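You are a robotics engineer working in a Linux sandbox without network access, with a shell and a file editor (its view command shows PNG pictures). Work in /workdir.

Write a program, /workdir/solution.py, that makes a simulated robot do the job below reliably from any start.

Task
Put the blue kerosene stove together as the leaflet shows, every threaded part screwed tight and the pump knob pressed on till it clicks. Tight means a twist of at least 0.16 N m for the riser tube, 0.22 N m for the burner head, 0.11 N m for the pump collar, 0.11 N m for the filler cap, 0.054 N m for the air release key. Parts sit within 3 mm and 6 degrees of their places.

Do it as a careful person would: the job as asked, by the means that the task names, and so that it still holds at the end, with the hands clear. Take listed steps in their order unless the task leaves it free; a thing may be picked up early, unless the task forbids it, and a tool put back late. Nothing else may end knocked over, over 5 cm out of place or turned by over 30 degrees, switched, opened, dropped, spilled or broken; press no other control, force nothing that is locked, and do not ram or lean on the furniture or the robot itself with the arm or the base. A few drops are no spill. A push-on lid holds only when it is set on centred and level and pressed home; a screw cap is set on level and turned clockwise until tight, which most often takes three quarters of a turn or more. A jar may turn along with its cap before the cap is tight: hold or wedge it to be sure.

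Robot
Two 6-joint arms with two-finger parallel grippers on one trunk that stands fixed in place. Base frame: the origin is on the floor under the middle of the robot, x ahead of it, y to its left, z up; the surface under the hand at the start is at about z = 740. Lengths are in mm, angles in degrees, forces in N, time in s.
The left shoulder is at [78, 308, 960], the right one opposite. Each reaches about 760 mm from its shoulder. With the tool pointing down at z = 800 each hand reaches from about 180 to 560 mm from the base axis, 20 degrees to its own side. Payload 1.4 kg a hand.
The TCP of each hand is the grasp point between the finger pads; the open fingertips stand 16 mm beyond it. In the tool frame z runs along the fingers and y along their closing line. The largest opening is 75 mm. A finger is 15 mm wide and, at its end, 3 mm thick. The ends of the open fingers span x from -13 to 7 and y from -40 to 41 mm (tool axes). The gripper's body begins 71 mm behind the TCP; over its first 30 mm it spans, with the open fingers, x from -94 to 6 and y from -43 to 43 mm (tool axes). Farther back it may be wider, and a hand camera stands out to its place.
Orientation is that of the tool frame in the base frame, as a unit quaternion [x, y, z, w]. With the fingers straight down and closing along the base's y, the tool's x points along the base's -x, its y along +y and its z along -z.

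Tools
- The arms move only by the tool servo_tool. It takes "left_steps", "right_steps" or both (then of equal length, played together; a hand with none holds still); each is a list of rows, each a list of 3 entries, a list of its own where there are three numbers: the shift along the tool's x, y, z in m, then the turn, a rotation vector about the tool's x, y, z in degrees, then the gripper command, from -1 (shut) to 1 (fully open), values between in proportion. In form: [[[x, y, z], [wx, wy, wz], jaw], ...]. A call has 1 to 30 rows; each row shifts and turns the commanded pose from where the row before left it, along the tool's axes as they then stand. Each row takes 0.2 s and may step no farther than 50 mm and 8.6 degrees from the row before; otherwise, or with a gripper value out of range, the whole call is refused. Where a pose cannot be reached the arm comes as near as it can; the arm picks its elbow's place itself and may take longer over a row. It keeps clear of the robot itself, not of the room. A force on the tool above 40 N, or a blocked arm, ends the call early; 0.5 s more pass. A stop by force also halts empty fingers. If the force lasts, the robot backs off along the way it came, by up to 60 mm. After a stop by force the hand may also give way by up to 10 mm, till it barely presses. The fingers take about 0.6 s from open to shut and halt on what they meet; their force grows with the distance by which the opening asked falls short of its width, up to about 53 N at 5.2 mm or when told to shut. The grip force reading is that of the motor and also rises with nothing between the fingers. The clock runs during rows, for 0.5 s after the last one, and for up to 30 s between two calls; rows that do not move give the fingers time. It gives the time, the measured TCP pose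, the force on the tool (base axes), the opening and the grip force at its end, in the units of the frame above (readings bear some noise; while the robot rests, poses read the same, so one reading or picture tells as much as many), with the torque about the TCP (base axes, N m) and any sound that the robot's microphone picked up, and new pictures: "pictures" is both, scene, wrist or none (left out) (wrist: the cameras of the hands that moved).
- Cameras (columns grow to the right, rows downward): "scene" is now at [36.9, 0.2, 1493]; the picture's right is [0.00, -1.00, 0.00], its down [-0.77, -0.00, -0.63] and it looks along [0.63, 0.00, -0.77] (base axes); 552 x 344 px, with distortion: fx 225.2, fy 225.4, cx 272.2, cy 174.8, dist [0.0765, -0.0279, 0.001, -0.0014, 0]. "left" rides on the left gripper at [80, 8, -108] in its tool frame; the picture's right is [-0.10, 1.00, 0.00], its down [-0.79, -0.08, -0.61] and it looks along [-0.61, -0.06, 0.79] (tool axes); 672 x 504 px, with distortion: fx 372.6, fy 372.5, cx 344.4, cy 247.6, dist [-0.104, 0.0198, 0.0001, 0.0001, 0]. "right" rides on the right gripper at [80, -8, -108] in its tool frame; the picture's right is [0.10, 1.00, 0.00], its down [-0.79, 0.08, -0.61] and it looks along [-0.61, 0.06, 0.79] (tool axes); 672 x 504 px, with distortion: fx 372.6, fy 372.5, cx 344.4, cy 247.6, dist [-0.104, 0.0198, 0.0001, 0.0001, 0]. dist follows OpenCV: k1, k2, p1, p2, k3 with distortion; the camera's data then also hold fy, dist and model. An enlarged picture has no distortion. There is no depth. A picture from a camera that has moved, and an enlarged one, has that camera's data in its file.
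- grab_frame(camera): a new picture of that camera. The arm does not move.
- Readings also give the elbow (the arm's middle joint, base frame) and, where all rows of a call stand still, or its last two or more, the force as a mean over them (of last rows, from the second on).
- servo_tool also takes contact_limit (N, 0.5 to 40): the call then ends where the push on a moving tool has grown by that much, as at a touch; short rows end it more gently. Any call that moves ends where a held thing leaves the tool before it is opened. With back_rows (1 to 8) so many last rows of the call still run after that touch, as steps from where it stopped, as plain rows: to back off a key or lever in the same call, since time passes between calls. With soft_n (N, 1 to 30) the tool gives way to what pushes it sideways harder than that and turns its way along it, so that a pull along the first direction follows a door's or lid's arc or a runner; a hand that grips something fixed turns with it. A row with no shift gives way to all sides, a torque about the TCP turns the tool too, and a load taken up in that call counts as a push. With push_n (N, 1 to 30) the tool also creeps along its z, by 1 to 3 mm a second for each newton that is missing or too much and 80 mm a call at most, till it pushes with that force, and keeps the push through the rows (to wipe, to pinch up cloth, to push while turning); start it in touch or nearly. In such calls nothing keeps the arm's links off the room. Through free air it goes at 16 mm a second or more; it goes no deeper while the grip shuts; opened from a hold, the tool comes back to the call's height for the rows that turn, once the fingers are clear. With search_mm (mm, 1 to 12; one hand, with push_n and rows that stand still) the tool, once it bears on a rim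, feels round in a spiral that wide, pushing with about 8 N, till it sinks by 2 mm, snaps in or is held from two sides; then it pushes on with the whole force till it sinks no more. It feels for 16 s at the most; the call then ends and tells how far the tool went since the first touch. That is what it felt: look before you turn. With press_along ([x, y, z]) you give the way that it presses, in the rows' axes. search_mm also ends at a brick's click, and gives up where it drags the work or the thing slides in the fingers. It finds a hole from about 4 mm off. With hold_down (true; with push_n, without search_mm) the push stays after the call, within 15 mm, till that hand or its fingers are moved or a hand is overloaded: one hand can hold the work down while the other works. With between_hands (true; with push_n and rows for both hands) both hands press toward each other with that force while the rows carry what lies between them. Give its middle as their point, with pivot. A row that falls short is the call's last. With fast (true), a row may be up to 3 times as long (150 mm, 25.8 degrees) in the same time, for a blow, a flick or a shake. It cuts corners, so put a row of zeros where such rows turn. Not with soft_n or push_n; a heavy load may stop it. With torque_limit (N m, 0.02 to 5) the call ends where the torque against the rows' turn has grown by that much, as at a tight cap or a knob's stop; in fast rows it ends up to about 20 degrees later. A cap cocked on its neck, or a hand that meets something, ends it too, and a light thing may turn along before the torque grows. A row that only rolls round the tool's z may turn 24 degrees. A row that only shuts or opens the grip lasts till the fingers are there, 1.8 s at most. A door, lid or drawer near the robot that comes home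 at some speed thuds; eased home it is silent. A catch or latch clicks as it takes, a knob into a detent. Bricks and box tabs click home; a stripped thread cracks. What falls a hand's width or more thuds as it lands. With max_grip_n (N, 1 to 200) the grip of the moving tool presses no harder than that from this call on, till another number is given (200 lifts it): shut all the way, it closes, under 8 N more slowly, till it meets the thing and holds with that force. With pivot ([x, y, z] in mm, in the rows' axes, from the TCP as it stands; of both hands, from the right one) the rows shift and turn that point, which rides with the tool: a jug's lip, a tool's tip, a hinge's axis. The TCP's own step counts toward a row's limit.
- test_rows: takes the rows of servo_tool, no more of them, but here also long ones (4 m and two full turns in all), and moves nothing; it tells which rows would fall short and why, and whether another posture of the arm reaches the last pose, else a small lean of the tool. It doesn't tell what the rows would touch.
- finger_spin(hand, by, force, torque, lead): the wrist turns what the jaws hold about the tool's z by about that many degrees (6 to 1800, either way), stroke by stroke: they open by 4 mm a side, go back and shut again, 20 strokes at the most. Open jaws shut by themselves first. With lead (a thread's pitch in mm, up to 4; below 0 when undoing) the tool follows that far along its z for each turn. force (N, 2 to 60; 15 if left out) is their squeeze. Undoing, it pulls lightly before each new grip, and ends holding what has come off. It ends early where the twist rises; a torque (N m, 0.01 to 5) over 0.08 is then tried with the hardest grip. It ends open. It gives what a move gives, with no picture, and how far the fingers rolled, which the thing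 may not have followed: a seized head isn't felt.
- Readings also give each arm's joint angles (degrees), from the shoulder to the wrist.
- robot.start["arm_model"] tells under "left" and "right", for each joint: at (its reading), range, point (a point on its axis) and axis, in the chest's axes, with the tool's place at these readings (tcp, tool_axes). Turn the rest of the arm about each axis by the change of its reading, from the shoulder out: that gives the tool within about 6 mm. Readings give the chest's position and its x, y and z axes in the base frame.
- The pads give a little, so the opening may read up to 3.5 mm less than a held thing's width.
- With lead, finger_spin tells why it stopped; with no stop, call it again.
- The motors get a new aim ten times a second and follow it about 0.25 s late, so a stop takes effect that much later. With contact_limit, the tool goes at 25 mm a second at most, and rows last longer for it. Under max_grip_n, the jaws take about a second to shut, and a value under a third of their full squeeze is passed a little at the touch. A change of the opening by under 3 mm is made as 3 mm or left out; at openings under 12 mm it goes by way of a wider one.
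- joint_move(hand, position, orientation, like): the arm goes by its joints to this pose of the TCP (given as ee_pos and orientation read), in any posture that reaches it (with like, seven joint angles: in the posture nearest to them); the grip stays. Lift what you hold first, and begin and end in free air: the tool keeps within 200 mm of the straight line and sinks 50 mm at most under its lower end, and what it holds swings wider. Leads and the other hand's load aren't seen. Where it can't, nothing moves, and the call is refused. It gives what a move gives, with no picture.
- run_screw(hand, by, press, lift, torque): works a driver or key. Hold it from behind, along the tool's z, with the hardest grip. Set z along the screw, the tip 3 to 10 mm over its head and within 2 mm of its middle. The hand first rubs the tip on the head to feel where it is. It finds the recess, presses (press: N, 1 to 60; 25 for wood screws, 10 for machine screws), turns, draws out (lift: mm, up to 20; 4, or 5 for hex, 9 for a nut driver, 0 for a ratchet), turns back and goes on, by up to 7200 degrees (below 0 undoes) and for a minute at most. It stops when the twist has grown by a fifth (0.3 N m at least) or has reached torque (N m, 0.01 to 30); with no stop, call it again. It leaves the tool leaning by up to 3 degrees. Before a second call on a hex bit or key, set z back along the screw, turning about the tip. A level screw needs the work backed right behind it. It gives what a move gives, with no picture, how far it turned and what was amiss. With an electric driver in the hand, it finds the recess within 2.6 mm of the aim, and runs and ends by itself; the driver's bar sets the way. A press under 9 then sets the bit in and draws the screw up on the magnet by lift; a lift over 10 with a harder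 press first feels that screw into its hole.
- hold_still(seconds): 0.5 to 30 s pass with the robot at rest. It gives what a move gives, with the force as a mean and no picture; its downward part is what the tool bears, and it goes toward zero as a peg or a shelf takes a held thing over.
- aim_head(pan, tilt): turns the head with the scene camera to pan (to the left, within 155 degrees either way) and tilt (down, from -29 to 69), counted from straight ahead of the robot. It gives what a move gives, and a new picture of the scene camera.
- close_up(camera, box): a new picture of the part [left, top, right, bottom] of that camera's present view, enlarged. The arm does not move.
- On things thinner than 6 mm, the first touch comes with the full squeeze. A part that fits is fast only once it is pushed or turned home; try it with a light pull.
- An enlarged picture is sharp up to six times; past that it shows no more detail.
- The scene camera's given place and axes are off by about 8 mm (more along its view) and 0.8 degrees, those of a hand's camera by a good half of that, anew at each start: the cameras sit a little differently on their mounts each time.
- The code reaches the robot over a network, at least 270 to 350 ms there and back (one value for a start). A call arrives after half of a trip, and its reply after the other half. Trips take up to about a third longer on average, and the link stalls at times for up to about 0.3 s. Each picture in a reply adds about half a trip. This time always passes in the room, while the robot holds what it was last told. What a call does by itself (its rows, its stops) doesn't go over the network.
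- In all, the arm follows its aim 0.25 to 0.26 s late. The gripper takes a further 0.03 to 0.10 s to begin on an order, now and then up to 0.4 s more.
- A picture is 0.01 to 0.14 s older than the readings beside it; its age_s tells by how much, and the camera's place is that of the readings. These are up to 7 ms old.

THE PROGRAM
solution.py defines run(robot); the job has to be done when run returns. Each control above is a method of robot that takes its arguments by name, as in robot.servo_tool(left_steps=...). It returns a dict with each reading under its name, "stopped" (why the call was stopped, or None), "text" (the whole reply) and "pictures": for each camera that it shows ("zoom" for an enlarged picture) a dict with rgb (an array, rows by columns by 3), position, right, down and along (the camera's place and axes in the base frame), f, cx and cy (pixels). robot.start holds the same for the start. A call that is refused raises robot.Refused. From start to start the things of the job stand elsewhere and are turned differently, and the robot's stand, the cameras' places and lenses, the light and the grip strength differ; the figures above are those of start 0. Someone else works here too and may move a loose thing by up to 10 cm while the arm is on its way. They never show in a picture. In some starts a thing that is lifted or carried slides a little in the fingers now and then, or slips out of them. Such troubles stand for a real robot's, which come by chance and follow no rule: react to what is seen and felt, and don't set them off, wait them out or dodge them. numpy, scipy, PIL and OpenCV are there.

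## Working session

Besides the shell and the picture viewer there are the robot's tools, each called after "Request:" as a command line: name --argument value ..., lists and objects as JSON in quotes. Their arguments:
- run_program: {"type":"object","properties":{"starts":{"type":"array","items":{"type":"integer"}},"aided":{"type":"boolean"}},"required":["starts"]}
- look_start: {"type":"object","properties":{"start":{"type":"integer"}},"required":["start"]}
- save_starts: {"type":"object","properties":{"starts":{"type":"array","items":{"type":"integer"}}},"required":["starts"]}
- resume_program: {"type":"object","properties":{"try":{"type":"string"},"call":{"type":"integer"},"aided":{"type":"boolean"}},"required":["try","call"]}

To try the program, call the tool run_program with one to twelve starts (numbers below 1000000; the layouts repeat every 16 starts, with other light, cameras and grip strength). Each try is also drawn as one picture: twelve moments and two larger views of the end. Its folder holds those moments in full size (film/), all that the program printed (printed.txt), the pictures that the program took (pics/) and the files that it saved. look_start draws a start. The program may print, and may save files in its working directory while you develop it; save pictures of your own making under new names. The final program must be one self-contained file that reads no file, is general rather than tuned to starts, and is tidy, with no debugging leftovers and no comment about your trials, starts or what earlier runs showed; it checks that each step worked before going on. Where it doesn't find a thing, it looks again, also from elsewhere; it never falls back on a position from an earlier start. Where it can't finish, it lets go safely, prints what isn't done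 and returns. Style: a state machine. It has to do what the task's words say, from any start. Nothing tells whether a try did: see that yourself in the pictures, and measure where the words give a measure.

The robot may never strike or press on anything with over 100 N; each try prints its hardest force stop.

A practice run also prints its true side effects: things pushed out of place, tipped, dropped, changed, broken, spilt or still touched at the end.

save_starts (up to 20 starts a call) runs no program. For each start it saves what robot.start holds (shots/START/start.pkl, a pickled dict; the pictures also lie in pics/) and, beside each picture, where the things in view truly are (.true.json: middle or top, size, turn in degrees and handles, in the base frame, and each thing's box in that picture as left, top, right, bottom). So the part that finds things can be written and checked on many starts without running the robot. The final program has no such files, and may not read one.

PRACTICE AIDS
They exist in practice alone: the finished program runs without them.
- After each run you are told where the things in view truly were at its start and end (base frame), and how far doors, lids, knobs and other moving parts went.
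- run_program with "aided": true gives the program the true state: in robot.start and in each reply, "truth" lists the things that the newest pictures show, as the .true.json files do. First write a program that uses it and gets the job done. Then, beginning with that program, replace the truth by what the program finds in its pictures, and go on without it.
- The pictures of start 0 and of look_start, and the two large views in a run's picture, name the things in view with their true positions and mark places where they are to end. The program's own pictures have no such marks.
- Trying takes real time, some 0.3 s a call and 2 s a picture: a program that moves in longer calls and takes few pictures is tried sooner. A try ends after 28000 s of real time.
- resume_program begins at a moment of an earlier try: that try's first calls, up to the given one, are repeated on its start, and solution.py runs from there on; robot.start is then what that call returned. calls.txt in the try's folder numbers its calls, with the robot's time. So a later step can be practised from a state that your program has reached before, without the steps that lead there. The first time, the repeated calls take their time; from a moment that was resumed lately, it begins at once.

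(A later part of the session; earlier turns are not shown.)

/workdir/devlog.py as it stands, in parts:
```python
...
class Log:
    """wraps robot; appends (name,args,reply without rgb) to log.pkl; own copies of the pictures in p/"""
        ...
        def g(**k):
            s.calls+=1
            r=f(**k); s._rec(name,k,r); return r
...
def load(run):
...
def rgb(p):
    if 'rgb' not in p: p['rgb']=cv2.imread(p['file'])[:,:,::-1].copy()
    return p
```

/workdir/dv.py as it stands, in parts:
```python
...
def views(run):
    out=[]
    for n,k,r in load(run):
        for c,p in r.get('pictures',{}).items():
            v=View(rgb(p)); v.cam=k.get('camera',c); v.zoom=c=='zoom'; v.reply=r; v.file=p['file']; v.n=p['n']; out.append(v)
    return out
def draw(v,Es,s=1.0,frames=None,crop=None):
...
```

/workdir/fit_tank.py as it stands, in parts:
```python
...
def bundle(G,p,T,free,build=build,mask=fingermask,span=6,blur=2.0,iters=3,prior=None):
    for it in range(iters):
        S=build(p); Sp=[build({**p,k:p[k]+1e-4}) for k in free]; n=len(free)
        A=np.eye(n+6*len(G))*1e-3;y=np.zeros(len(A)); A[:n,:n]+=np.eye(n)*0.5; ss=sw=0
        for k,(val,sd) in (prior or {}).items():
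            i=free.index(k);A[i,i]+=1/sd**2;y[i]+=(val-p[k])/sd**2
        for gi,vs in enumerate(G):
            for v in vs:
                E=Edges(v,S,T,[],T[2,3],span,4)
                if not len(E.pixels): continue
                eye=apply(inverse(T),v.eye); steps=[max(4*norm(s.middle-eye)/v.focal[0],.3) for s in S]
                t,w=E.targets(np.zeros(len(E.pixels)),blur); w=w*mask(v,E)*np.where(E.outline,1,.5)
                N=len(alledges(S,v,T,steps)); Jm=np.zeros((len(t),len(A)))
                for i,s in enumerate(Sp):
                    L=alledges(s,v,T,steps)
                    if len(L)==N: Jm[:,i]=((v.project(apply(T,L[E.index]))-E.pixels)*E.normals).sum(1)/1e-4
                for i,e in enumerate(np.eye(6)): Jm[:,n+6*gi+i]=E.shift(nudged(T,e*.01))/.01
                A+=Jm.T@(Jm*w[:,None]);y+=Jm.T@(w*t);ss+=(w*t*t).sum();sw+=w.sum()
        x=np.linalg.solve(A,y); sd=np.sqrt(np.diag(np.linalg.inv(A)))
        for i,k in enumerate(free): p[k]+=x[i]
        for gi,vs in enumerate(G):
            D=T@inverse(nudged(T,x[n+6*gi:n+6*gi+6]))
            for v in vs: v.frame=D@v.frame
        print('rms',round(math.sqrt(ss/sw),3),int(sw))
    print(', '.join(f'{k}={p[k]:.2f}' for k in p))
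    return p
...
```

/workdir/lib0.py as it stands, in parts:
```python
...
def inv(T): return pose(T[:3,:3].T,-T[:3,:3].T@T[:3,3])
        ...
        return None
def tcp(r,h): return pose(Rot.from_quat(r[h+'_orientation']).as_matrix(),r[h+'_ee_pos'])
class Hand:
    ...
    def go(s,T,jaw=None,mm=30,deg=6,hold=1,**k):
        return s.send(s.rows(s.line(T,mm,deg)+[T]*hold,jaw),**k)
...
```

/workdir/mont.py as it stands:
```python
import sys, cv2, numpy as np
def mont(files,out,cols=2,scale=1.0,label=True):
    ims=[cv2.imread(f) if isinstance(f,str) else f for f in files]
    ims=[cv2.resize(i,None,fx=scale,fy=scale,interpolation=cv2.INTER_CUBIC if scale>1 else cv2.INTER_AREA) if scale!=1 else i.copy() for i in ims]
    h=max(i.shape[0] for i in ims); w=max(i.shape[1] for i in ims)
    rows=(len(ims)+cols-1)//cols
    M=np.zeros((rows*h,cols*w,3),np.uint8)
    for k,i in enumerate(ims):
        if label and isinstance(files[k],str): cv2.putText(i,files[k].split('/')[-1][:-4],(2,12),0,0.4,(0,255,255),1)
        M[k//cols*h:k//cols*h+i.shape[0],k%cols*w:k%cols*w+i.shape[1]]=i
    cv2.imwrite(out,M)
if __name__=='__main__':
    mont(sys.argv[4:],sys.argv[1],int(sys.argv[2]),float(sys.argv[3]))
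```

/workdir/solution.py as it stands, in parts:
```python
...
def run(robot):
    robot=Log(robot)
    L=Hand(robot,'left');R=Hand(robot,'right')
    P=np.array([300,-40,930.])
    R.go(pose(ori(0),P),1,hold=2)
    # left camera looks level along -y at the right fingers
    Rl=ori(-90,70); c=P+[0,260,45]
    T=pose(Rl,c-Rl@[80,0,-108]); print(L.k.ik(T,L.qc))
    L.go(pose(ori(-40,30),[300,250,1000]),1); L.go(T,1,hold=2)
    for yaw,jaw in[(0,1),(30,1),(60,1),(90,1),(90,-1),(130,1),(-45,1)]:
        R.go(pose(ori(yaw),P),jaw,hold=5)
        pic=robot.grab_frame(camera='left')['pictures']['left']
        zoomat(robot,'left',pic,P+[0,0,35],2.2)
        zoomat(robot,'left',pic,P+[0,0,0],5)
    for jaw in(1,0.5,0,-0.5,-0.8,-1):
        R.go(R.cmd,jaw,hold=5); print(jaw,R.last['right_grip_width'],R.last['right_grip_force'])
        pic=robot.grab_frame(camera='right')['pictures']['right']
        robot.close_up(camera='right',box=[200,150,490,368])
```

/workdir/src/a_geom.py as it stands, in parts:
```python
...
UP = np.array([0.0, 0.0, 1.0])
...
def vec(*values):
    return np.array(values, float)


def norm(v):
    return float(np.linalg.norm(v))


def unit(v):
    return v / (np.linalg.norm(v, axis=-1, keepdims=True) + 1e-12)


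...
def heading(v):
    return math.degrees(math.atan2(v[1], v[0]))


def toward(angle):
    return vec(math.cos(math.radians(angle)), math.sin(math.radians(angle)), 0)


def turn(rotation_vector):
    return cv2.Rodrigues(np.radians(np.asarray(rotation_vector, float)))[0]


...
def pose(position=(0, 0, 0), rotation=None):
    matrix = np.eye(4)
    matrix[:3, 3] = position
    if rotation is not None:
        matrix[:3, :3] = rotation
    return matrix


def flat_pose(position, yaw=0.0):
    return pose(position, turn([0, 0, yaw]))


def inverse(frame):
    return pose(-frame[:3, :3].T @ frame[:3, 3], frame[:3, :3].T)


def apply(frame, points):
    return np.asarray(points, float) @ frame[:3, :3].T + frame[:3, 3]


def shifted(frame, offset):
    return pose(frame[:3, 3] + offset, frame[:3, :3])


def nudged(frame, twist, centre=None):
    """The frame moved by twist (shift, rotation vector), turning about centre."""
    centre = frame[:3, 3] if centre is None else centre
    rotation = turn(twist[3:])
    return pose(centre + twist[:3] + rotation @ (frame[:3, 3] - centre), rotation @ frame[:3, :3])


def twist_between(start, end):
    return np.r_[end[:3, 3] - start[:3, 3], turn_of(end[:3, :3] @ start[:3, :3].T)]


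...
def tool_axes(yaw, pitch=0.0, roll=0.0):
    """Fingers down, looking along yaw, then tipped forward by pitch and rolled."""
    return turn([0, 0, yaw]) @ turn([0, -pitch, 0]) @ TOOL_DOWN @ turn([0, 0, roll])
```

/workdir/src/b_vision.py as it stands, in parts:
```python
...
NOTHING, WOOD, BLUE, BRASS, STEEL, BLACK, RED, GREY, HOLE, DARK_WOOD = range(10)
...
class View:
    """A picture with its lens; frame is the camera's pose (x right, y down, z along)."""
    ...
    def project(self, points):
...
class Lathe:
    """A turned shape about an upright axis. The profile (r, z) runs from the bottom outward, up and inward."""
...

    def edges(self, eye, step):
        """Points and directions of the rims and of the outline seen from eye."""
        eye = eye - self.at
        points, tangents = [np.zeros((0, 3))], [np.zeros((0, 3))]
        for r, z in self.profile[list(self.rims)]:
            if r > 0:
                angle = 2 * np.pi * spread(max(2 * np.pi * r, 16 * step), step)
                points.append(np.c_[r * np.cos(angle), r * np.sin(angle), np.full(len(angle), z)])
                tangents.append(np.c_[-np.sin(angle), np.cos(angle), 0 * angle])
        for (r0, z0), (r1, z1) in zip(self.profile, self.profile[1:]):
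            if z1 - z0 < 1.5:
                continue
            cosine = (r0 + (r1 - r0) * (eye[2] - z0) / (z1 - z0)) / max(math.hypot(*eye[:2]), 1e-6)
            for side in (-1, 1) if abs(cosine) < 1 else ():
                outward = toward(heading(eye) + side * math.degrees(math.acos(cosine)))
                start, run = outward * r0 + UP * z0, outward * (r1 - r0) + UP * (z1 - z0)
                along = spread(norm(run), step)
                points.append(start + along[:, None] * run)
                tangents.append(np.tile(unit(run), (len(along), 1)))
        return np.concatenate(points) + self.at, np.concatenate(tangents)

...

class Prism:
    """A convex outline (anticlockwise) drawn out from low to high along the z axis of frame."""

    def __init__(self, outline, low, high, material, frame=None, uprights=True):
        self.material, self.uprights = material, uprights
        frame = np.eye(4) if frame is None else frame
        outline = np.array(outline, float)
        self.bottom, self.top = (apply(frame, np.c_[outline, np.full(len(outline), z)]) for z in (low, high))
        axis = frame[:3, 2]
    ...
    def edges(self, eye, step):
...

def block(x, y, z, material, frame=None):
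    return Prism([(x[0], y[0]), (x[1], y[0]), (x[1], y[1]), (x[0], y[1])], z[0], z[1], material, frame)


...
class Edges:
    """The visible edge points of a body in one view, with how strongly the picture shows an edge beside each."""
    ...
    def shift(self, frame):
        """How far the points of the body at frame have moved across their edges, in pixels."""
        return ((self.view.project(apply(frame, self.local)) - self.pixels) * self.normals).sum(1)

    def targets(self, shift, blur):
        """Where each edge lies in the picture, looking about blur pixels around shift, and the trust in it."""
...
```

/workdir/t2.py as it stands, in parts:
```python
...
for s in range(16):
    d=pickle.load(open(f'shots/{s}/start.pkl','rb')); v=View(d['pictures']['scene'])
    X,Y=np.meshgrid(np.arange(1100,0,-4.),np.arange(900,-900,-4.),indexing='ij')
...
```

Request:
run_program --starts '[0]'

```text
start 0: the program ran to its end; ended at 68 s after 50 calls; force stops 0; side effects: none; picture: runs/006_start0/film.png
truly, at the start (base frame, mm): stove tank middle [518.0, 37.0, 801.0], turned -97.0 degrees; priming cup middle [452.0, -246.0, 746.0], turned -87.0 degrees; inner burner cap middle [618.0, -169.0, 749.0], turned -102.0 degrees; outer burner cap middle [583.0, -254.0, 754.0], turned -79.0 degrees; stove leg middle [402.0, 407.0, 827.0], turned -170.0 degrees; stove leg middle [411.0, 358.0, 827.0], turned -170.0 degrees; stove leg middle [419.0, 309.0, 827.0], turned -170.0 degrees; pot ring middle [617.0, 382.0, 750.0], turned -77.0 degrees; pump plunger middle [413.0, 257.0, 800.0], turned -80.0 degrees; riser tube middle [443.0, -183.0, 769.0], turned -75.0 degrees; burner head middle [435.0, -328.0, 763.0], turned -77.0 degrees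; pump collar middle [522.0, -309.0, 747.0], turned -69.0 degrees; pump knob middle [679.0, -345.0, 751.0], turned -121.0 degrees; filler cap middle [401.0, 504.0, 752.0], turned -72.0 degrees; air release key middle [548.0, -362.0, 751.0], turned -83.0 degrees; stove leg rack middle [412.0, 333.0, 759.0], turned -80.0 degrees
truly, at the end (base frame, mm): stove tank middle [518.0, 37.0, 801.0], turned -97.0 degrees; priming cup middle [452.0, -246.0, 746.0], turned -87.0 degrees; stove leg middle [402.0, 407.0, 827.0], turned -170.0 degrees; stove leg middle [411.0, 358.0, 827.0], turned -170.0 degrees; stove leg middle [419.0, 309.0, 827.0], turned -170.0 degrees; pot ring middle [617.0, 382.0, 750.0], turned -77.0 degrees; riser tube middle [443.0, -183.0, 769.0], turned -75.0 degrees; burner head middle [435.0, -328.0, 763.0], turned -77.0 degrees; filler cap middle [401.0, 504.0, 752.0], turned -72.0 degrees; stove leg rack middle [412.0, 333.0, 759.0], turned -80.0 degrees
[ 15.7  -13.77 127.97  29.17  25.22 -50.58]
1 74.9 0.0
0.5 55.9 0.0
0 38.0 0.0
-0.5 19.0 0.1
-0.8 8.0 0.1
-1 0.0 40.6
```

```bash
cd /workdir; python3 mont.py v/a.png 4 0.7 runs/006*/p/*lz.png runs/006*/p/03[02]_rz.png; ls runs/006*/p | tr '\n' ' '
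```

```text
001_s.png 002_r.png 003_l.png 004_l.png 005_lz.png 006_lz.png 007_l.png 008_lz.png 009_lz.png 010_l.png 011_lz.png 012_lz.png 013_l.png 014_lz.png 015_lz.png 016_l.png 017_lz.png 018_lz.png 019_l.png 020_lz.png 021_lz.png 022_l.png 023_lz.png 024_lz.png 025_r.png 026_rz.png 027_r.png 028_rz.png 029_r.png 030_rz.png 031_r.png 032_rz.png 033_r.png 034_rz.png 035_r.png 036_rz.png 
```

View /workdir/v/a.png

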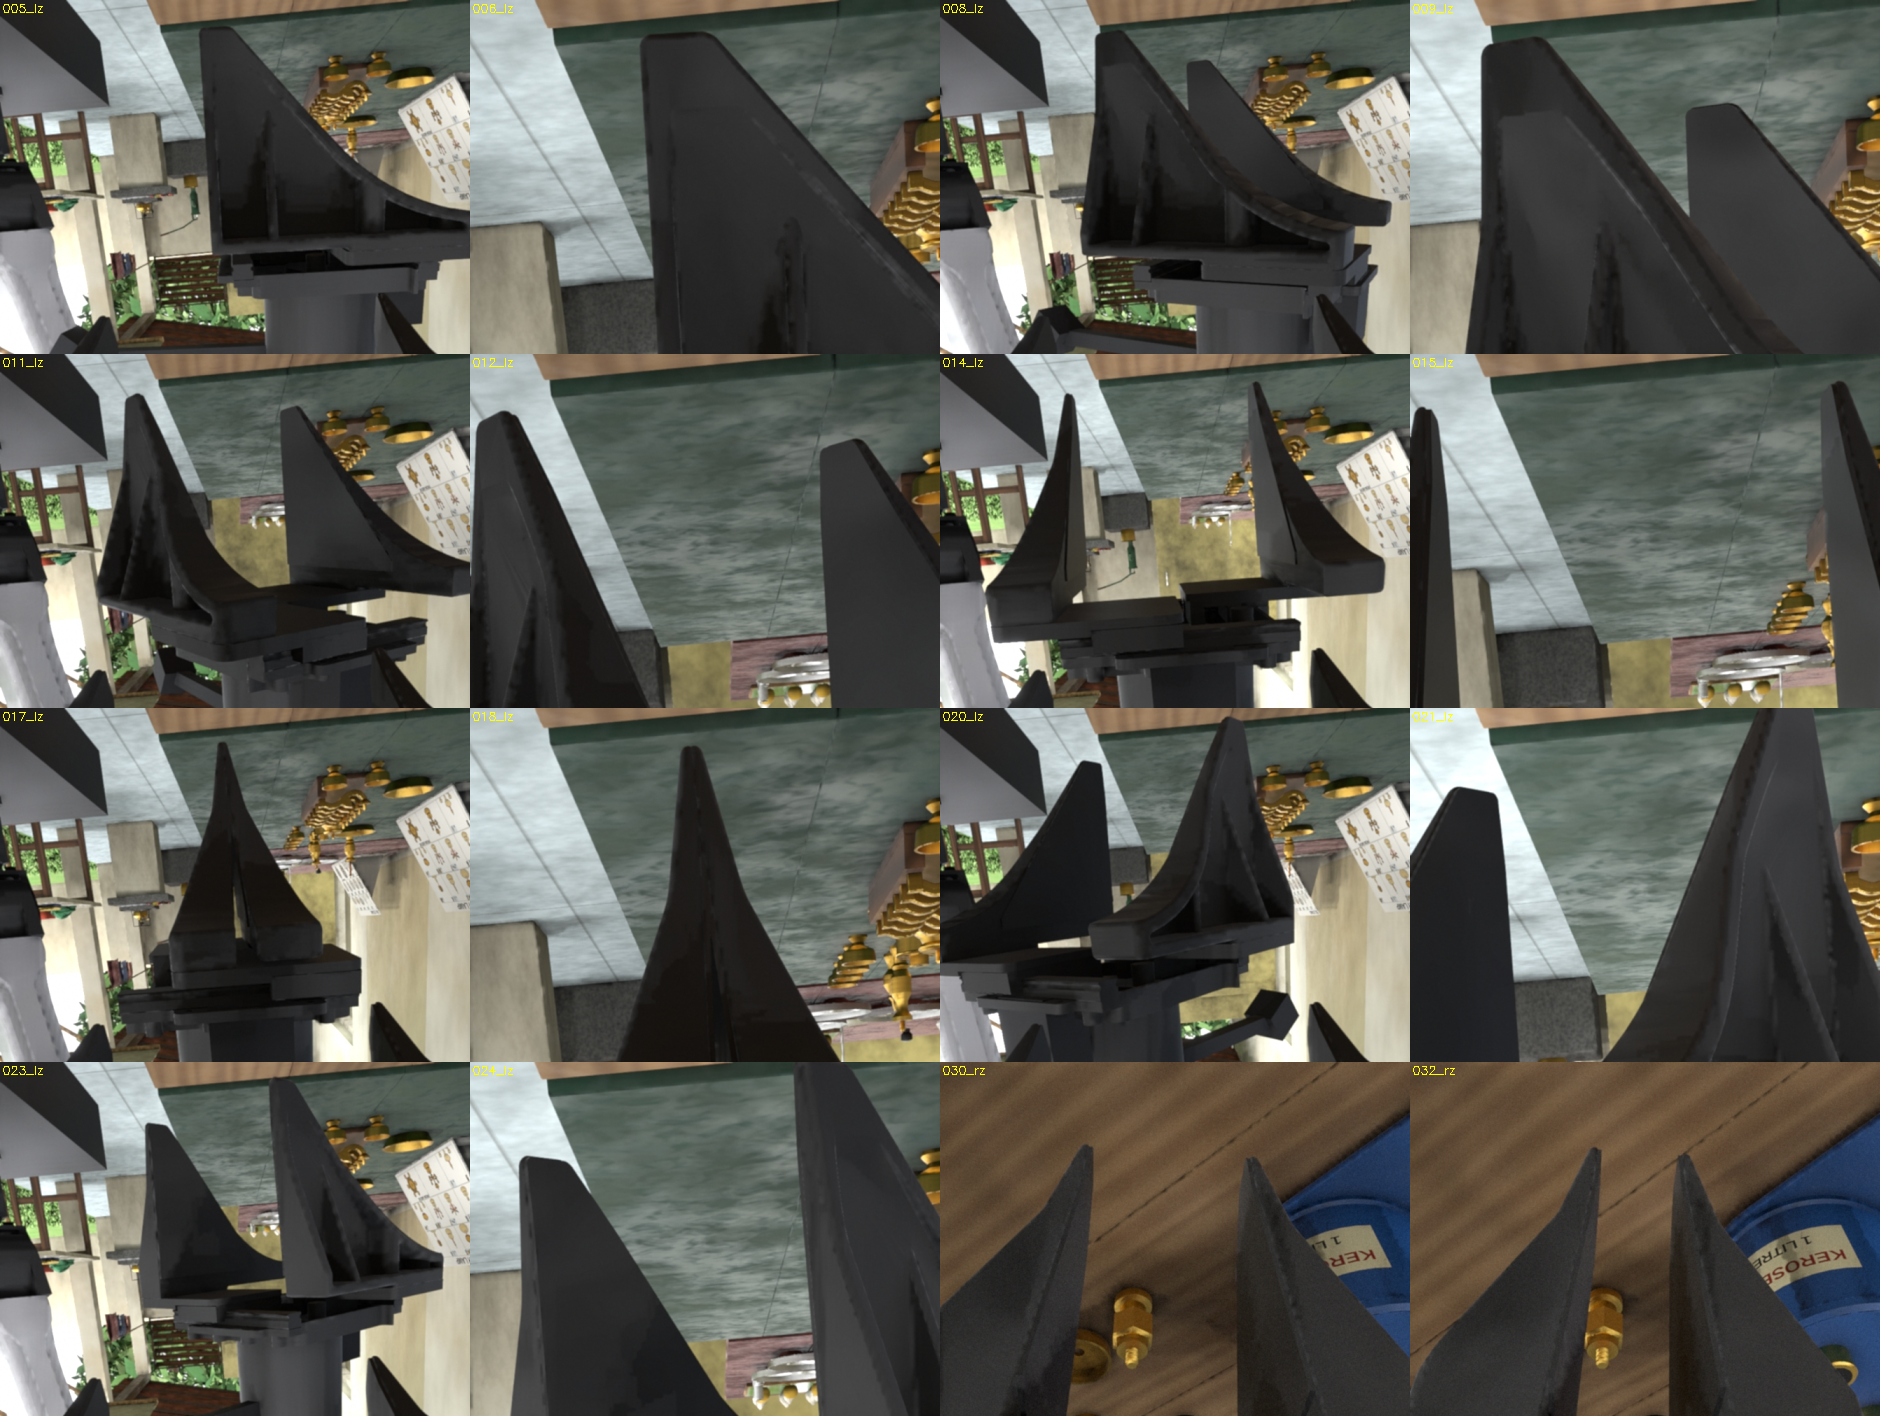

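```bash
cd /workdir; python3 - <<'EOF'
import re
s=open('src/b_vision.py').read()
a=s.index('class Prism:'); b=s.index('    def edges(self, eye, step):\n        lines')
s=s[:a]+'''class Loft:
    """A convex shape with flat faces between two rings of corners, anticlockwise seen from the top."""

    def __init__(self, bottom, top, material, uprights=True):
        self.bottom, self.top = np.array(bottom, float), np.array(top, float)
        self.material, self.uprights = material, uprights
        sides = unit(np.cross(np.roll(self.top, -1, 0) - self.top, self.top - self.bottom))
        axis = unit(np.cross(self.top, np.roll(self.top, -1, 0)).sum(0))
        self.normals = np.vstack([sides, axis, -axis])
        self.offsets = np.r_[(sides * self.top).sum(1), self.top[0] @ axis, -self.bottom[0] @ axis]
        corners = np.vstack([self.bottom, self.top])
        self.middle = corners.mean(0)
        self.reach = np.linalg.norm(corners - self.middle, axis=1).max()

'''+s[b:]
s=s.replace('''def block(x, y, z, material, frame=None):
    return Prism([(x[0], y[0]), (x[1], y[0]), (x[1], y[1]), (x[0], y[1])], z[0], z[1], material, frame)
''','''def rectangle(x, y, z):
    return [(x[0], y[0], z), (x[1], y[0], z), (x[1], y[1], z), (x[0], y[1], z)]


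def prism(outline, low, high, material, frame=np.eye(4), uprights=True):
    rings = (apply(frame, [(x, y, z) for x, y, *_ in outline]) for z in (low, high))
    return Loft(*rings, material, uprights)


def block(x, y, z, material, frame=np.eye(4)):
    return prism(rectangle(x, y, 0), z[0], z[1], material, frame)
''')
open('src/b_vision.py','w').write(s)
s=open('fit_tank.py').read().replace('Prism(','prism(');open('fit_tank.py','w').write(s)
EOF
cat > fit_finger.py <<'EOF'
from dv import *
import pickle
P0=dict(z0=15.5,f0=5,b0=-5,o0=2.8,i0=0, z1=-3,f1=6.5,b1=-20,o1=7,i1=0.7, z2=-45,f2=6.5,b2=-55,o2=21,i2=2.5)
def build(p,w):
    S=[]
    for sg in(1,-1):
        R=[rectangle((p[f'b{i}'],p[f'f{i}']),sorted((sg*(w/2+p[f'i{i}']),sg*(w/2+p[f'o{i}']))),p[f'z{i}']) for i in range(3)]
        S+=[Loft(R[1],R[0],GREY),Loft(R[2],R[1],GREY)]
    return S
def tcp(r,h): return pose(r[h+'_ee_pos'],Rotation.from_quat(r[h+'_orientation']).as_matrix())
G=[]
for s in range(16):
    d=pickle.load(open(f'shots/{s}/start.pkl','rb'))
    for h in('left','right'):
        v=View(d['pictures'][h]); v.T=tcp(d,h); v.w=d[h+'_grip_width']; v.h=h
        if s<3: print(h,inverse(v.T)@v.told)
        G.append([v])
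last=None;g=[]
for n,k,r in load(6):
    if 'right_grip_width' in r: last=r
    if k.get('camera')=='right':
        v=View(rgb(list(r['pictures'].values())[0])); v.T=tcp(last,'right'); v.w=last['right_grip_width'];v.h='right'; g.append(v)
G[1]+=g
def alledges(S,v,steps):
    eye=apply(inverse(v.T),v.eye)
    return np.concatenate([s.edges(eye,st)[0] for s,st in zip(S,steps)])
p=dict(P0); free=[k for k in p if k not in('z0','z2','i0')]; n=len(free); X=np.zeros((len(G),6)); C=vec(80,0,-108)
def setv():
    for gi,vs in enumerate(G):
        for v in vs: v.frame=v.T@inverse(nudged(np.eye(4),X[gi],C))@inverse(v.T)@v.told
for span,blur,shape in[(30,14,0),(30,10,0),(20,8,1),(20,6,1),(12,4,1),(8,3,1),(8,2,1),(8,2,1),(8,1.5,1),(8,1.5,1)]:
    setv()
    A=np.diag(np.r_[np.full(n,0.3 if shape else 1e6),np.tile(1/vec(3,3,3,.3,.3,.3)**2*20,len(G))]); y=np.r_[np.zeros(n),-X.ravel()]*np.diag(A); ss=sw=0
    for gi,vs in enumerate(G):
        for v in vs:
            k=v.focal[0]/372; S=build(p,v.w); E=Edges(v,S,v.T,[],0,span*k,4)
            eye=apply(inverse(v.T),v.eye); steps=[max(4*norm(s.middle-eye)/v.focal[0],.3) for s in S]
            t,w=E.targets(np.zeros(len(E.pixels)),blur*k); w=w*E.outline*(E.local[:,2]>-40)/k
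            N=len(alledges(S,v,steps)); Jm=np.zeros((len(t),len(A)))
            for i,f in enumerate(free):
                L=alledges(build({**p,f:p[f]+1e-5},v.w),v,steps)
                if len(L)==N: Jm[:,i]=((v.project(apply(v.T,L[E.index]))-E.pixels)*E.normals).sum(1)/1e-5
            for i,e in enumerate(np.eye(6)): Jm[:,n+6*gi+i]=E.shift(v.T@nudged(np.eye(4),e*.01,C))/.01
            A+=Jm.T@(Jm*w[:,None]);y+=Jm.T@(w*t);ss+=(w*t*t).sum();sw+=w.sum()
    x=np.linalg.solve(A,y)
    for i,f in enumerate(free): p[f]+=x[i]
    X+=x[n:].reshape(-1,6); print(math.sqrt(ss/sw),sw)
print(', '.join(f'{k}={p[k]:.2f}' for k in p)); print(X[:8]);print(X.mean(0),X.std(0)); setv()
mont([draw(v,[Edges(v,build(p,v.w),v.T,[],0,6)],1.4) for v in (G[0][0],G[5][0],G[1][6],G[1][12])],'v/a.png',2,1)
EOF
time python3 fit_finger.py
```

```text
left [[  -0.1    -0.79   -0.61   80.49]
 [   1.     -0.08   -0.06    7.23]
 [   0.     -0.61    0.79 -108.7 ]
 [   0.      0.      0.      1.  ]]
right [[   0.1    -0.79   -0.61   80.13]
 [   1.      0.08    0.06   -9.35]
 [  -0.     -0.61    0.79 -106.73]
 [   0.      0.      0.      1.  ]]
left [[  -0.1    -0.79   -0.61   80.39]
 [   1.     -0.08   -0.06    8.38]
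 [  -0.     -0.61    0.79 -108.98]
 [   0.      0.      0.      1.  ]]
right [[   0.1    -0.79   -0.61   81.34]
 [   1.      0.08    0.06   -7.43]
 [   0.     -0.61    0.79 -106.66]
 [   0.      0.      0.      1.  ]]
left [[  -0.1    -0.79   -0.61   80.31]
 [   1.     -0.08   -0.06    7.21]
 [   0.     -0.61    0.79 -108.83]
 [   0.      0.      0.      1.  ]]
right [[   0.1    -0.79   -0.61   80.01]
 [   1.      0.08    0.06   -9.2 ]
 [   0.     -0.61    0.79 -106.45]
 [   0.      0.      0.      1.  ]]
8.681292824780733 6025.997745608526
3.6113177195482233 6541.14733841833
2.779549050391121 6569.37092745955
1.9413834480022174 6700.077461376645
1.4466215869688308 6646.093151872779
1.1904873447047968 6481.586233941319
0.9815164724037105 6222.530360118351
0.9662171505923117 6213.029025561
0.8174703070918025 5966.207435548801
0.8042769091250024 5966.479070533833
z0=15.50, f0=5.64, b0=-6.97, o0=2.77, i0=0.00, z1=-2.72, f1=3.38, b1=-21.64, o1=6.64, i1=0.06, z2=-45.00, f2=6.21, b2=-58.76, o2=20.26, i2=2.49
[[ 1.07 -1.51  4.42 -0.08  0.12  0.09]
 [-1.73 -2.89  3.05  0.18 -0.1  -0.53]
 [ 4.08 -1.26  0.64 -0.1   0.09  0.12]
 [ 1.76  3.03 -0.09  0.07  0.07 -0.14]
 [-3.77 -0.8  -2.56 -0.02 -0.09  0.03]
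 [-3.2  -6.27  5.11  0.27  0.03 -0.  ]
 [-1.49  0.44  1.87 -0.02  0.    0.02]
 [-4.31  0.45  1.62  0.1  -0.06 -0.07]]
[-0.   -0.19  1.05  0.03  0.02 -0.03] [3.26 2.46 3.79 0.11 0.06 0.12]
real	0m20.700s
user	0m37.537s
sys	0m1.509s
```

View /workdir/v/a.png

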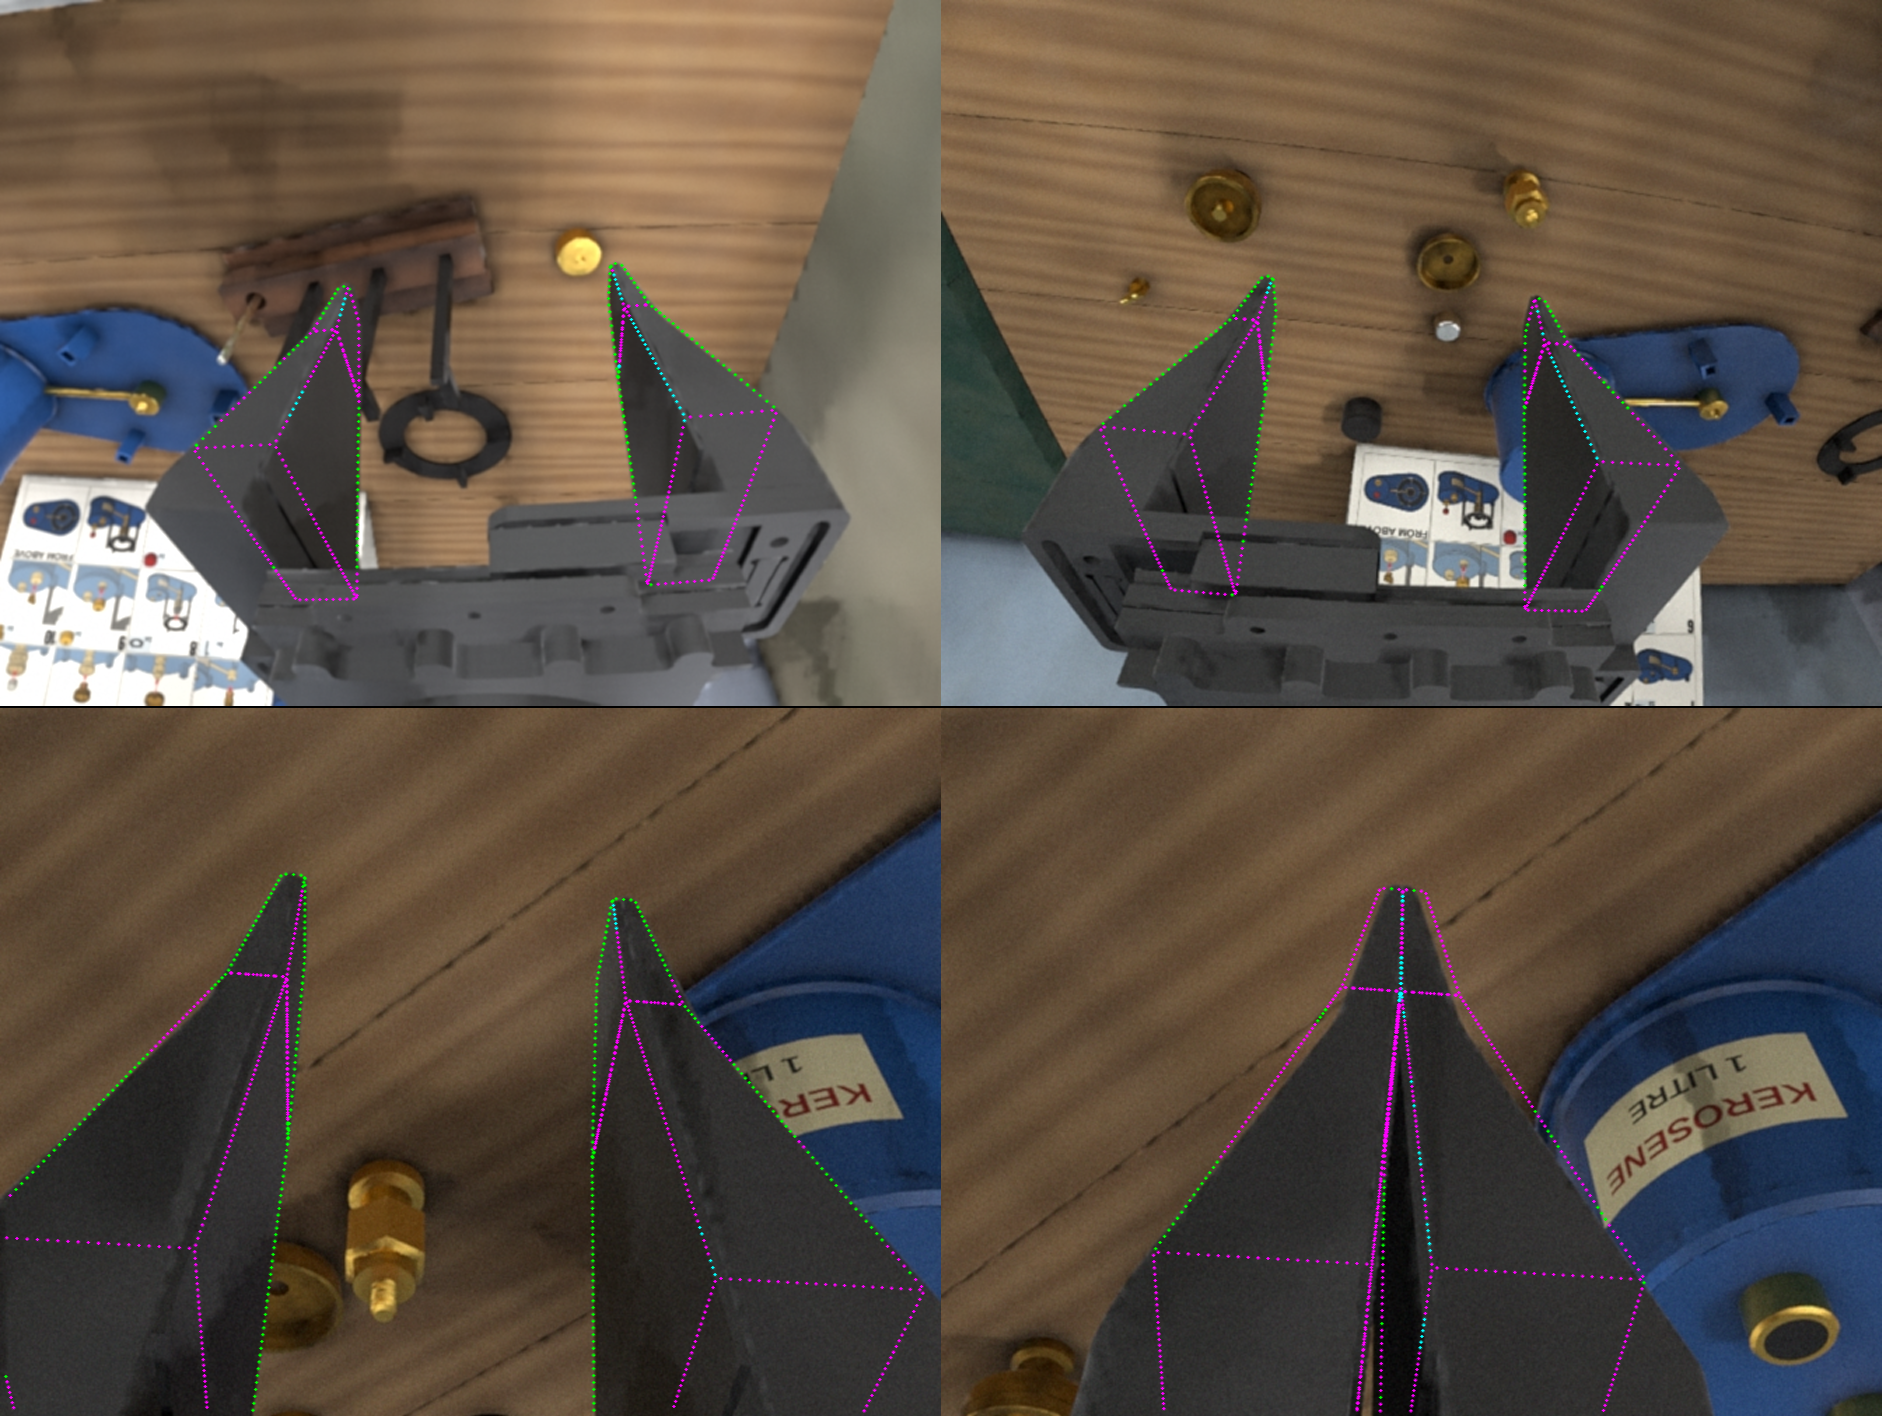

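```bash
cd /workdir
cat >> src/b_vision.py <<'EOF'


class Fit:
    """Result of fitting a body: its frame, how well each freedom is known, and the share of its outline seen."""

    def __init__(self, frame, centre, information, support, count):
        self.frame, self.centre, self.information = frame, centre, information
        self.support, self.count = support, count


def fit_body(views, shapes, frame, doubt, reach, table, others=lambda view, frame: [], centre=None):
    """Move a body till its edges lie on those in the views.

    doubt holds the spread of the six freedoms about the first guess, reach is how far off it may be (mm).
    """
    first = frame
    centre = frame[:3, 3] if centre is None else centre
    prior = np.diag(1 / np.maximum(np.array(doubt, float), 1e-3) ** 2) if np.ndim(doubt) == 1 else np.linalg.inv(doubt)
    scales = [view.focal[0] / norm(centre - view.eye) for view in views]
    steps = [nudged(np.eye(4), 0.01 * axis, centre) for axis in np.eye(6)]
    while True:
        last = reach * max(scales) < 5
        blurs = [max(reach * scale * 0.6, 2.0) for scale in scales]
        sets = [Edges(view, shapes, frame, others(view, frame), table, min(2.2 * blur + 1, 70), 5 if last else 7)
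                for view, blur in zip(views, blurs)]
        for narrowing in (1.0, 0.85, 0.7, 0.6, 0.6):
            information, pull, seen, count = np.zeros((6, 6)), np.zeros(6), 0.0, 0
            for edges, blur in zip(sets, blurs):
                if not len(edges.pixels):
                    continue
                shift = edges.shift(frame)
                target, trust = edges.targets(shift, blur * narrowing)
                slopes = np.array([edges.shift(step @ frame) - shift for step in steps]).T / 0.01
                weight = trust * np.where(edges.outline, 1.0, 0.4) / (blur * narrowing) ** 2
                information += slopes.T @ (slopes * weight[:, None])
                pull += slopes.T @ (weight * (target - shift))
                seen, count = seen + trust[edges.outline].sum(), count + edges.outline.sum()
            gone = twist_between(pose(centre), frame @ inverse(first) @ pose(centre))
            frame = nudged(frame, np.linalg.solve(information + prior, pull - prior @ gone), centre)
        if last:
            return Fit(frame, centre, information, seen / max(count, 1), count)
        reach *= 0.4
EOF
cat > src/c_models.py <<'EOF'
from b_vision import *


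def finger_shapes(width):
    shapes = []
    for side in (1, -1):
        rings = [rectangle(x, sorted(side * (width / 2 + y) for y in across), z)
                 for z, x, across in ((15.5, (-7, 5.6), (0, 2.8)), (-2.7, (-21.6, 3.4), (0.1, 6.6)),
                                      (-45, (-58.8, 6.2), (2.5, 20.3)))]
        shapes += [Loft(rings[1], rings[0], GREY), Loft(rings[2], rings[1], GREY)]
    return shapes


def gripper_shapes(width):
    bases = [Loft(rectangle((-94, 7), sorted((side * (width / 2 + 2), side * (width / 2 + 28))), -62),
                  rectangle((-59, 7), sorted((side * (width / 2 + 2), side * (width / 2 + 21))), -45), GREY)
             for side in (1, -1)]
    return finger_shapes(width) + bases + [block((-94, 8), (-width / 2 - 30, width / 2 + 30), (-110, -58), GREY)]


DRUM = vec(164.3, 0, 0)
NECK = vec(164.3, -30.2, 118.0)
BARREL = vec(164.3, 30.2, 122.0)
SOCKETS = [flat_pose(77.6 * toward(angle) + UP * 43.2, angle) for angle in (60, 180, 300)]


def tank_shapes():
    corner = math.degrees(math.acos((94 - 66.3) / DRUM[0]))
    outline = [94 * toward(a) for a in np.linspace(corner, 360 - corner, 50)]
    outline += [DRUM + 66.3 * toward(a) for a in np.linspace(-corner, corner, 34)]
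    pipe = [3.95 * toward(a) for a in np.arange(22.5, 360, 45)]
    shapes = [prism(outline, 7, 9.4, BLUE, uprights=False),
              Lathe([(59.8, 9.4), (59.8, 103.4), (61.7, 103.4), (61.7, 104), (0, 104)], BLUE, DRUM, rims=[3]),
              Lathe([(13.6, 9.4), (13.6, 30.7), (2.8, 30.7), (2.8, 39), (0, 39)], BRASS, rims=[0, 1]),
              prism(pipe, 12.6, 105, BRASS, pose((0, 0, 20.6), turn([0, 90, 0]))),
              Lathe([(10.25, -14), (10.25, 0), (0, 0)], BRASS, NECK),
              Lathe([(7.5, 0), (7.5, 0.02), (0, 0.02)], GREY, NECK, rims=[1]),
              Lathe([(11.05, -18), (11.05, 0), (0, 0)], BRASS, BARREL),
              Lathe([(7.6, 0), (7.6, 0.02), (0, 0.02)], HOLE, BARREL, rims=[1])]
    for socket in SOCKETS:
        shapes += [block((-8.37, 8.37), (-7.39, 7.39), (-33.8, 0), BLUE, socket),
                   block((-4.84, 4.84), (-3.84, 3.84), (0, 0.02), HOLE, socket)]
    return shapes
EOF
cat > exp.py <<'EOF'
import sys; sys.path.insert(0,'/workdir'); sys.path.insert(0,'/workdir/src')
import lib0, time
from lib0 import Hand, Kin, tcp, zoomat
from c_models import *
from devlog import Log
np.set_printoptions(precision=2,suppress=True,linewidth=170)
TANK=tank_shapes()
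def tank_truth(r):
    for t in r['truth']:
        if t['name']=='stove tank': return flat_pose(vec(*t['centre'][:2],740)-68.3*toward(t['yaw']),t['yaw'])
def truth(r,name):
    for t in r['truth']:
        if t['name']==name: return t
def mount_of(r,h):
    v=View(r['pictures'][h]); T=tcp(r,h); M=inverse(T)@v.told; v.frame=M
    f=fit_body([v],finger_shapes(r[h+'_grip_width']),np.eye(4),[4,4,4,.1,.1,.1],10,1e4*-1,centre=vec(0,0,0)) if 0 else None
    v.frame=v.told
    f=fit_body([v],finger_shapes(r[h+'_grip_width']),T,[4,4,4,.1,.1,.1],10,0)
    print(h,'mount',twist_between(T,f.frame),f.support)
    return inverse(f.frame)@v.told
def see_tank(H,T,guess=None,reach=25,pics=None):
    pics=pics or [H.r.grab_frame(camera=H.h)['pictures'][H.h]]
    tool=tcp(H.last,H.h) if guess is None else guess
    vs=[View(p) for p in pics]
    for v in vs: v.frame=tool@H.M
    G=gripper_shapes(H.last[H.h+'_grip_width'])
    f=fit_body(vs,TANK,T,[8,8,8,4,4,4],reach,740,lambda v,fr:[(G,tool)],centre=apply(T,[60,0,30]))
    true=T@inverse(f.frame)@tool
    return true,f,pics[0]
def st(H):
    r=H.last;h=H.h
    return f"t{r['time_s']} p{r[h+'_ee_pos']} F{r.get(h+'_mean force',r[h+'_wrist_force'])} T{r[h+'_wrist_torque']} w{r[h+'_grip_width']} g{r[h+'_grip_force']} {r['stopped'] or ''}"
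EOF
cat > solution.py <<'EOF'
import sys; sys.path.insert(0,'/workdir')
from exp import *
def run(robot):
    robot=Log(robot)
    L=Hand(robot,'left');R=Hand(robot,'right')
    for H in(L,R): H.M=mount_of(robot.start,H.h)
    T=tank_truth(robot.start)
    G=T@SOCKETS[2]; Rg=tool_axes(heading(G[:3,0])+180)
    L.go(pose([380,120,1000],Rg),0)
    goal=pose(G[:3,3]+[0,0,60],Rg); L.go(goal,0,hold=2)
    for dz in(60,25,25):
        goal=pose(G[:3,3]+[0,0,dz],Rg)
        true,f,_=see_tank(L,T); print(twist_between(tcp(L.last,'left'),true),twist_between(true,goal),f.support)
        L.go(nudged(L.cmd,twist_between(true,goal)),hold=2)
    true,f,_=see_tank(L,T); goal=pose(G[:3,3]+[0,0,-4],Rg)
    L.go(nudged(L.cmd,twist_between(true,goal)),hold=2); print(st(L))
    true,f,_=see_tank(L,T); print(twist_between(true,goal))
    L.go(L.cmd,-1,hold=6); print(st(L))
    for i in range(6):
        L.go(shifted(L.cmd,[-36,-3,0]),mm=8,pictures='scene'); print(st(L), truth(L.last,'stove tank')['centre'],truth(L.last,'stove tank')['yaw'])
    for i in range(4):
        L.go(shifted(L.cmd,[0,0,5]),hold=3,pictures='scene'); print(st(L), truth(L.last,'stove tank'))
    L.go(shifted(L.cmd,[0,0,-20]),mm=4,hold=3);print(st(L))
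    L.go(L.cmd,0,hold=4); L.go(shifted(L.cmd,[0,0,120]),hold=2,pictures='both'); print(truth(L.last,'stove tank'))
EOF
```

```text
(no output)
```

Request:
run_program --starts '[0]' --aided true

```text
start 0: the program ran to its end; ended at 46 s after 25 calls; force stops 0; side effects: none; picture: runs/007_start0/film.png
truly, at the start (base frame, mm): stove tank middle [518.0, 37.0, 801.0], turned -97.0 degrees; priming cup middle [452.0, -246.0, 746.0], turned -87.0 degrees; inner burner cap middle [618.0, -169.0, 749.0], turned -102.0 degrees; outer burner cap middle [583.0, -254.0, 754.0], turned -79.0 degrees; stove leg middle [402.0, 407.0, 827.0], turned -170.0 degrees; stove leg middle [411.0, 358.0, 827.0], turned -170.0 degrees; stove leg middle [419.0, 309.0, 827.0], turned -170.0 degrees; pot ring middle [617.0, 382.0, 750.0], turned -77.0 degrees; pump plunger middle [413.0, 257.0, 800.0], turned -80.0 degrees; riser tube middle [443.0, -183.0, 769.0], turned -75.0 degrees; burner head middle [435.0, -328.0, 763.0], turned -77.0 degrees; pump collar middle [522.0, -309.0, 747.0], turned -69.0 degrees; pump knob middle [679.0, -345.0, 751.0], turned -121.0 degrees; filler cap middle [401.0, 504.0, 752.0], turned -72.0 degrees; air release key middle [548.0, -362.0, 751.0], turned -83.0 degrees; stove leg rack middle [412.0, 333.0, 759.0], turned -80.0 degrees
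truly, at the end (base frame, mm): stove tank middle [382.0, 41.0, 801.0], turned -70.0 degrees; priming cup middle [452.0, -246.0, 746.0], turned -87.0 degrees; inner burner cap middle [618.0, -169.0, 749.0], turned -102.0 degrees; outer burner cap middle [583.0, -254.0, 754.0], turned -79.0 degrees; stove leg middle [402.0, 407.0, 827.0], turned -170.0 degrees; stove leg middle [411.0, 358.0, 827.0], turned -170.0 degrees; stove leg middle [419.0, 309.0, 827.0], turned -170.0 degrees; pot ring middle [617.0, 382.0, 750.0], turned -77.0 degrees; riser tube middle [443.0, -183.0, 769.0], turned -75.0 degrees; burner head middle [435.0, -328.0, 763.0], turned -77.0 degrees; pump collar middle [522.0, -309.0, 747.0], turned -69.0 degrees; pump knob middle [679.0, -345.0, 751.0], turned -121.0 degrees; filler cap middle [401.0, 504.0, 752.0], turned -72.0 degrees; air release key middle [548.0, -362.0, 751.0], turned -83.0 degrees; stove leg rack middle [412.0, 333.0, 759.0], turned -80.0 degrees
left mount [-1.05 -1.36 -6.23  0.16  0.05 -0.13] 0.4500272235288404
right mount [ 0.11 -2.37 -2.73 -0.01 -0.04  0.05] 0.43931600347646077
[ 0.62 -1.6   2.18 -0.68 -2.01  2.65] [ 5.17 -7.13 -9.38  0.18  1.08 -2.39] 0.7864733966605301
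[ 1.47 -2.    1.8  -0.66 -2.24  2.87] [-11.28   5.77 -36.8    0.95   2.91  -1.55] 0.7848504732575936
[ 1.36 -1.66  1.94 -0.58 -1.79  2.81] [-0.66  0.03 -5.54 -0.72 -0.95  0.26] 0.805525399604575
t14.8 p[455.7, 74.6, 783.8] F[1.74, -0.24, 2.62] T[0.11, 0.06, 0.02] w38.0 g0.0 
[-1.67  1.43 -6.56  0.44  1.07  0.31]
t17.9 p[454.8, 76.0, 782.3] F[4.23, -1.34, 4.81] T[0.36, 0.1, 0.14] w14.8 g52.8 
t19.9 p[451.6, 75.8, 781.1] F[14.4, -2.1, 5.6] T[0.66, 0.57, -0.13] w15.6 g53.1  [518.0, 37.0, 801.0] -97.0
t22.2 p[443.3, 75.3, 779.2] F[16.1, -0.5, 4.1] T[0.6, 0.41, -0.05] w16.0 g53.1  [515.0, 39.0, 801.0] -95.0
t24.5 p[427.6, 72.8, 777.2] F[16.3, 0.4, -0.7] T[0.69, 0.3, 0.3] w16.7 g53.0  [504.0, 42.0, 801.0] -92.0
t26.8 p[398.5, 68.6, 774.3] F[17.6, -0.5, -0.7] T[0.83, 0.45, 0.53] w17.1 g53.2  [480.0, 43.0, 801.0] -88.0
t29.0 p[356.9, 62.7, 773.2] F[17.7, 0.5, 0.5] T[0.89, 0.44, 0.57] w17.5 g52.5  [442.0, 41.0, 801.0] -85.0
t31.3 p[318.0, 53.3, 771.9] F[17.3, 0.5, -0.1] T[0.72, 0.46, 0.16] w17.1 g53.1  [411.0, 43.0, 801.0] -79.0
t33.2 p[304.3, 47.7, 773.7] F[14.29, 0.68, -1.43] T[0.09, -0.09, 0.39] w16.7 g53.1  {'name': 'stove tank', 'centre': [399.0, 42.0, 801.0], 'size': [325.0, 188.0, 122.0], 'yaw': -75.0, 'tilt': 0, 'foot_top_z': [740.0, 862.0]}
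t35.0 p[298.6, 44.8, 775.2] F[12.88, -0.06, -3.8] T[-0.12, -0.18, 0.41] w16.7 g52.7  {'name': 'stove tank', 'centre': [394.0, 42.0, 801.0], 'size': [325.0, 188.0, 122.0], 'yaw': -74.0, 'tilt': 0, 'foot_top_z': [740.0, 862.0]}
t36.9 p[291.1, 42.0, 776.4] F[12.37, -1.18, -5.76] T[-0.2, -0.16, 0.37] w16.7 g52.7  {'name': 'stove tank', 'centre': [387.0, 41.0, 801.0], 'size': [325.0, 188.0, 122.0], 'yaw': -72.0, 'tilt': 0, 'foot_top_z': [740.0, 862.0]}
t38.8 p[286.9, 40.0, 777.5] F[11.49, -2.87, -8.68] T[-0.27, -0.11, 0.38] w16.7 g53.3  {'name': 'stove tank', 'centre': [383.0, 41.0, 801.0], 'size': [325.0, 188.0, 122.0], 'yaw': -71.0, 'tilt': 0, 'foot_top_z': [740.0, 862.0]}
t41.7 p[285.6, 39.2, 777.7] F[10.17, -0.98, 4.34] T[0.21, 0.15, 0.44] w16.3 g52.9 
{'name': 'stove tank', 'centre': [382.0, 41.0, 801.0], 'size': [325.0, 188.0, 122.0], 'yaw': -70.0, 'tilt': 0, 'foot_top_z': [740.0, 862.0]}
```

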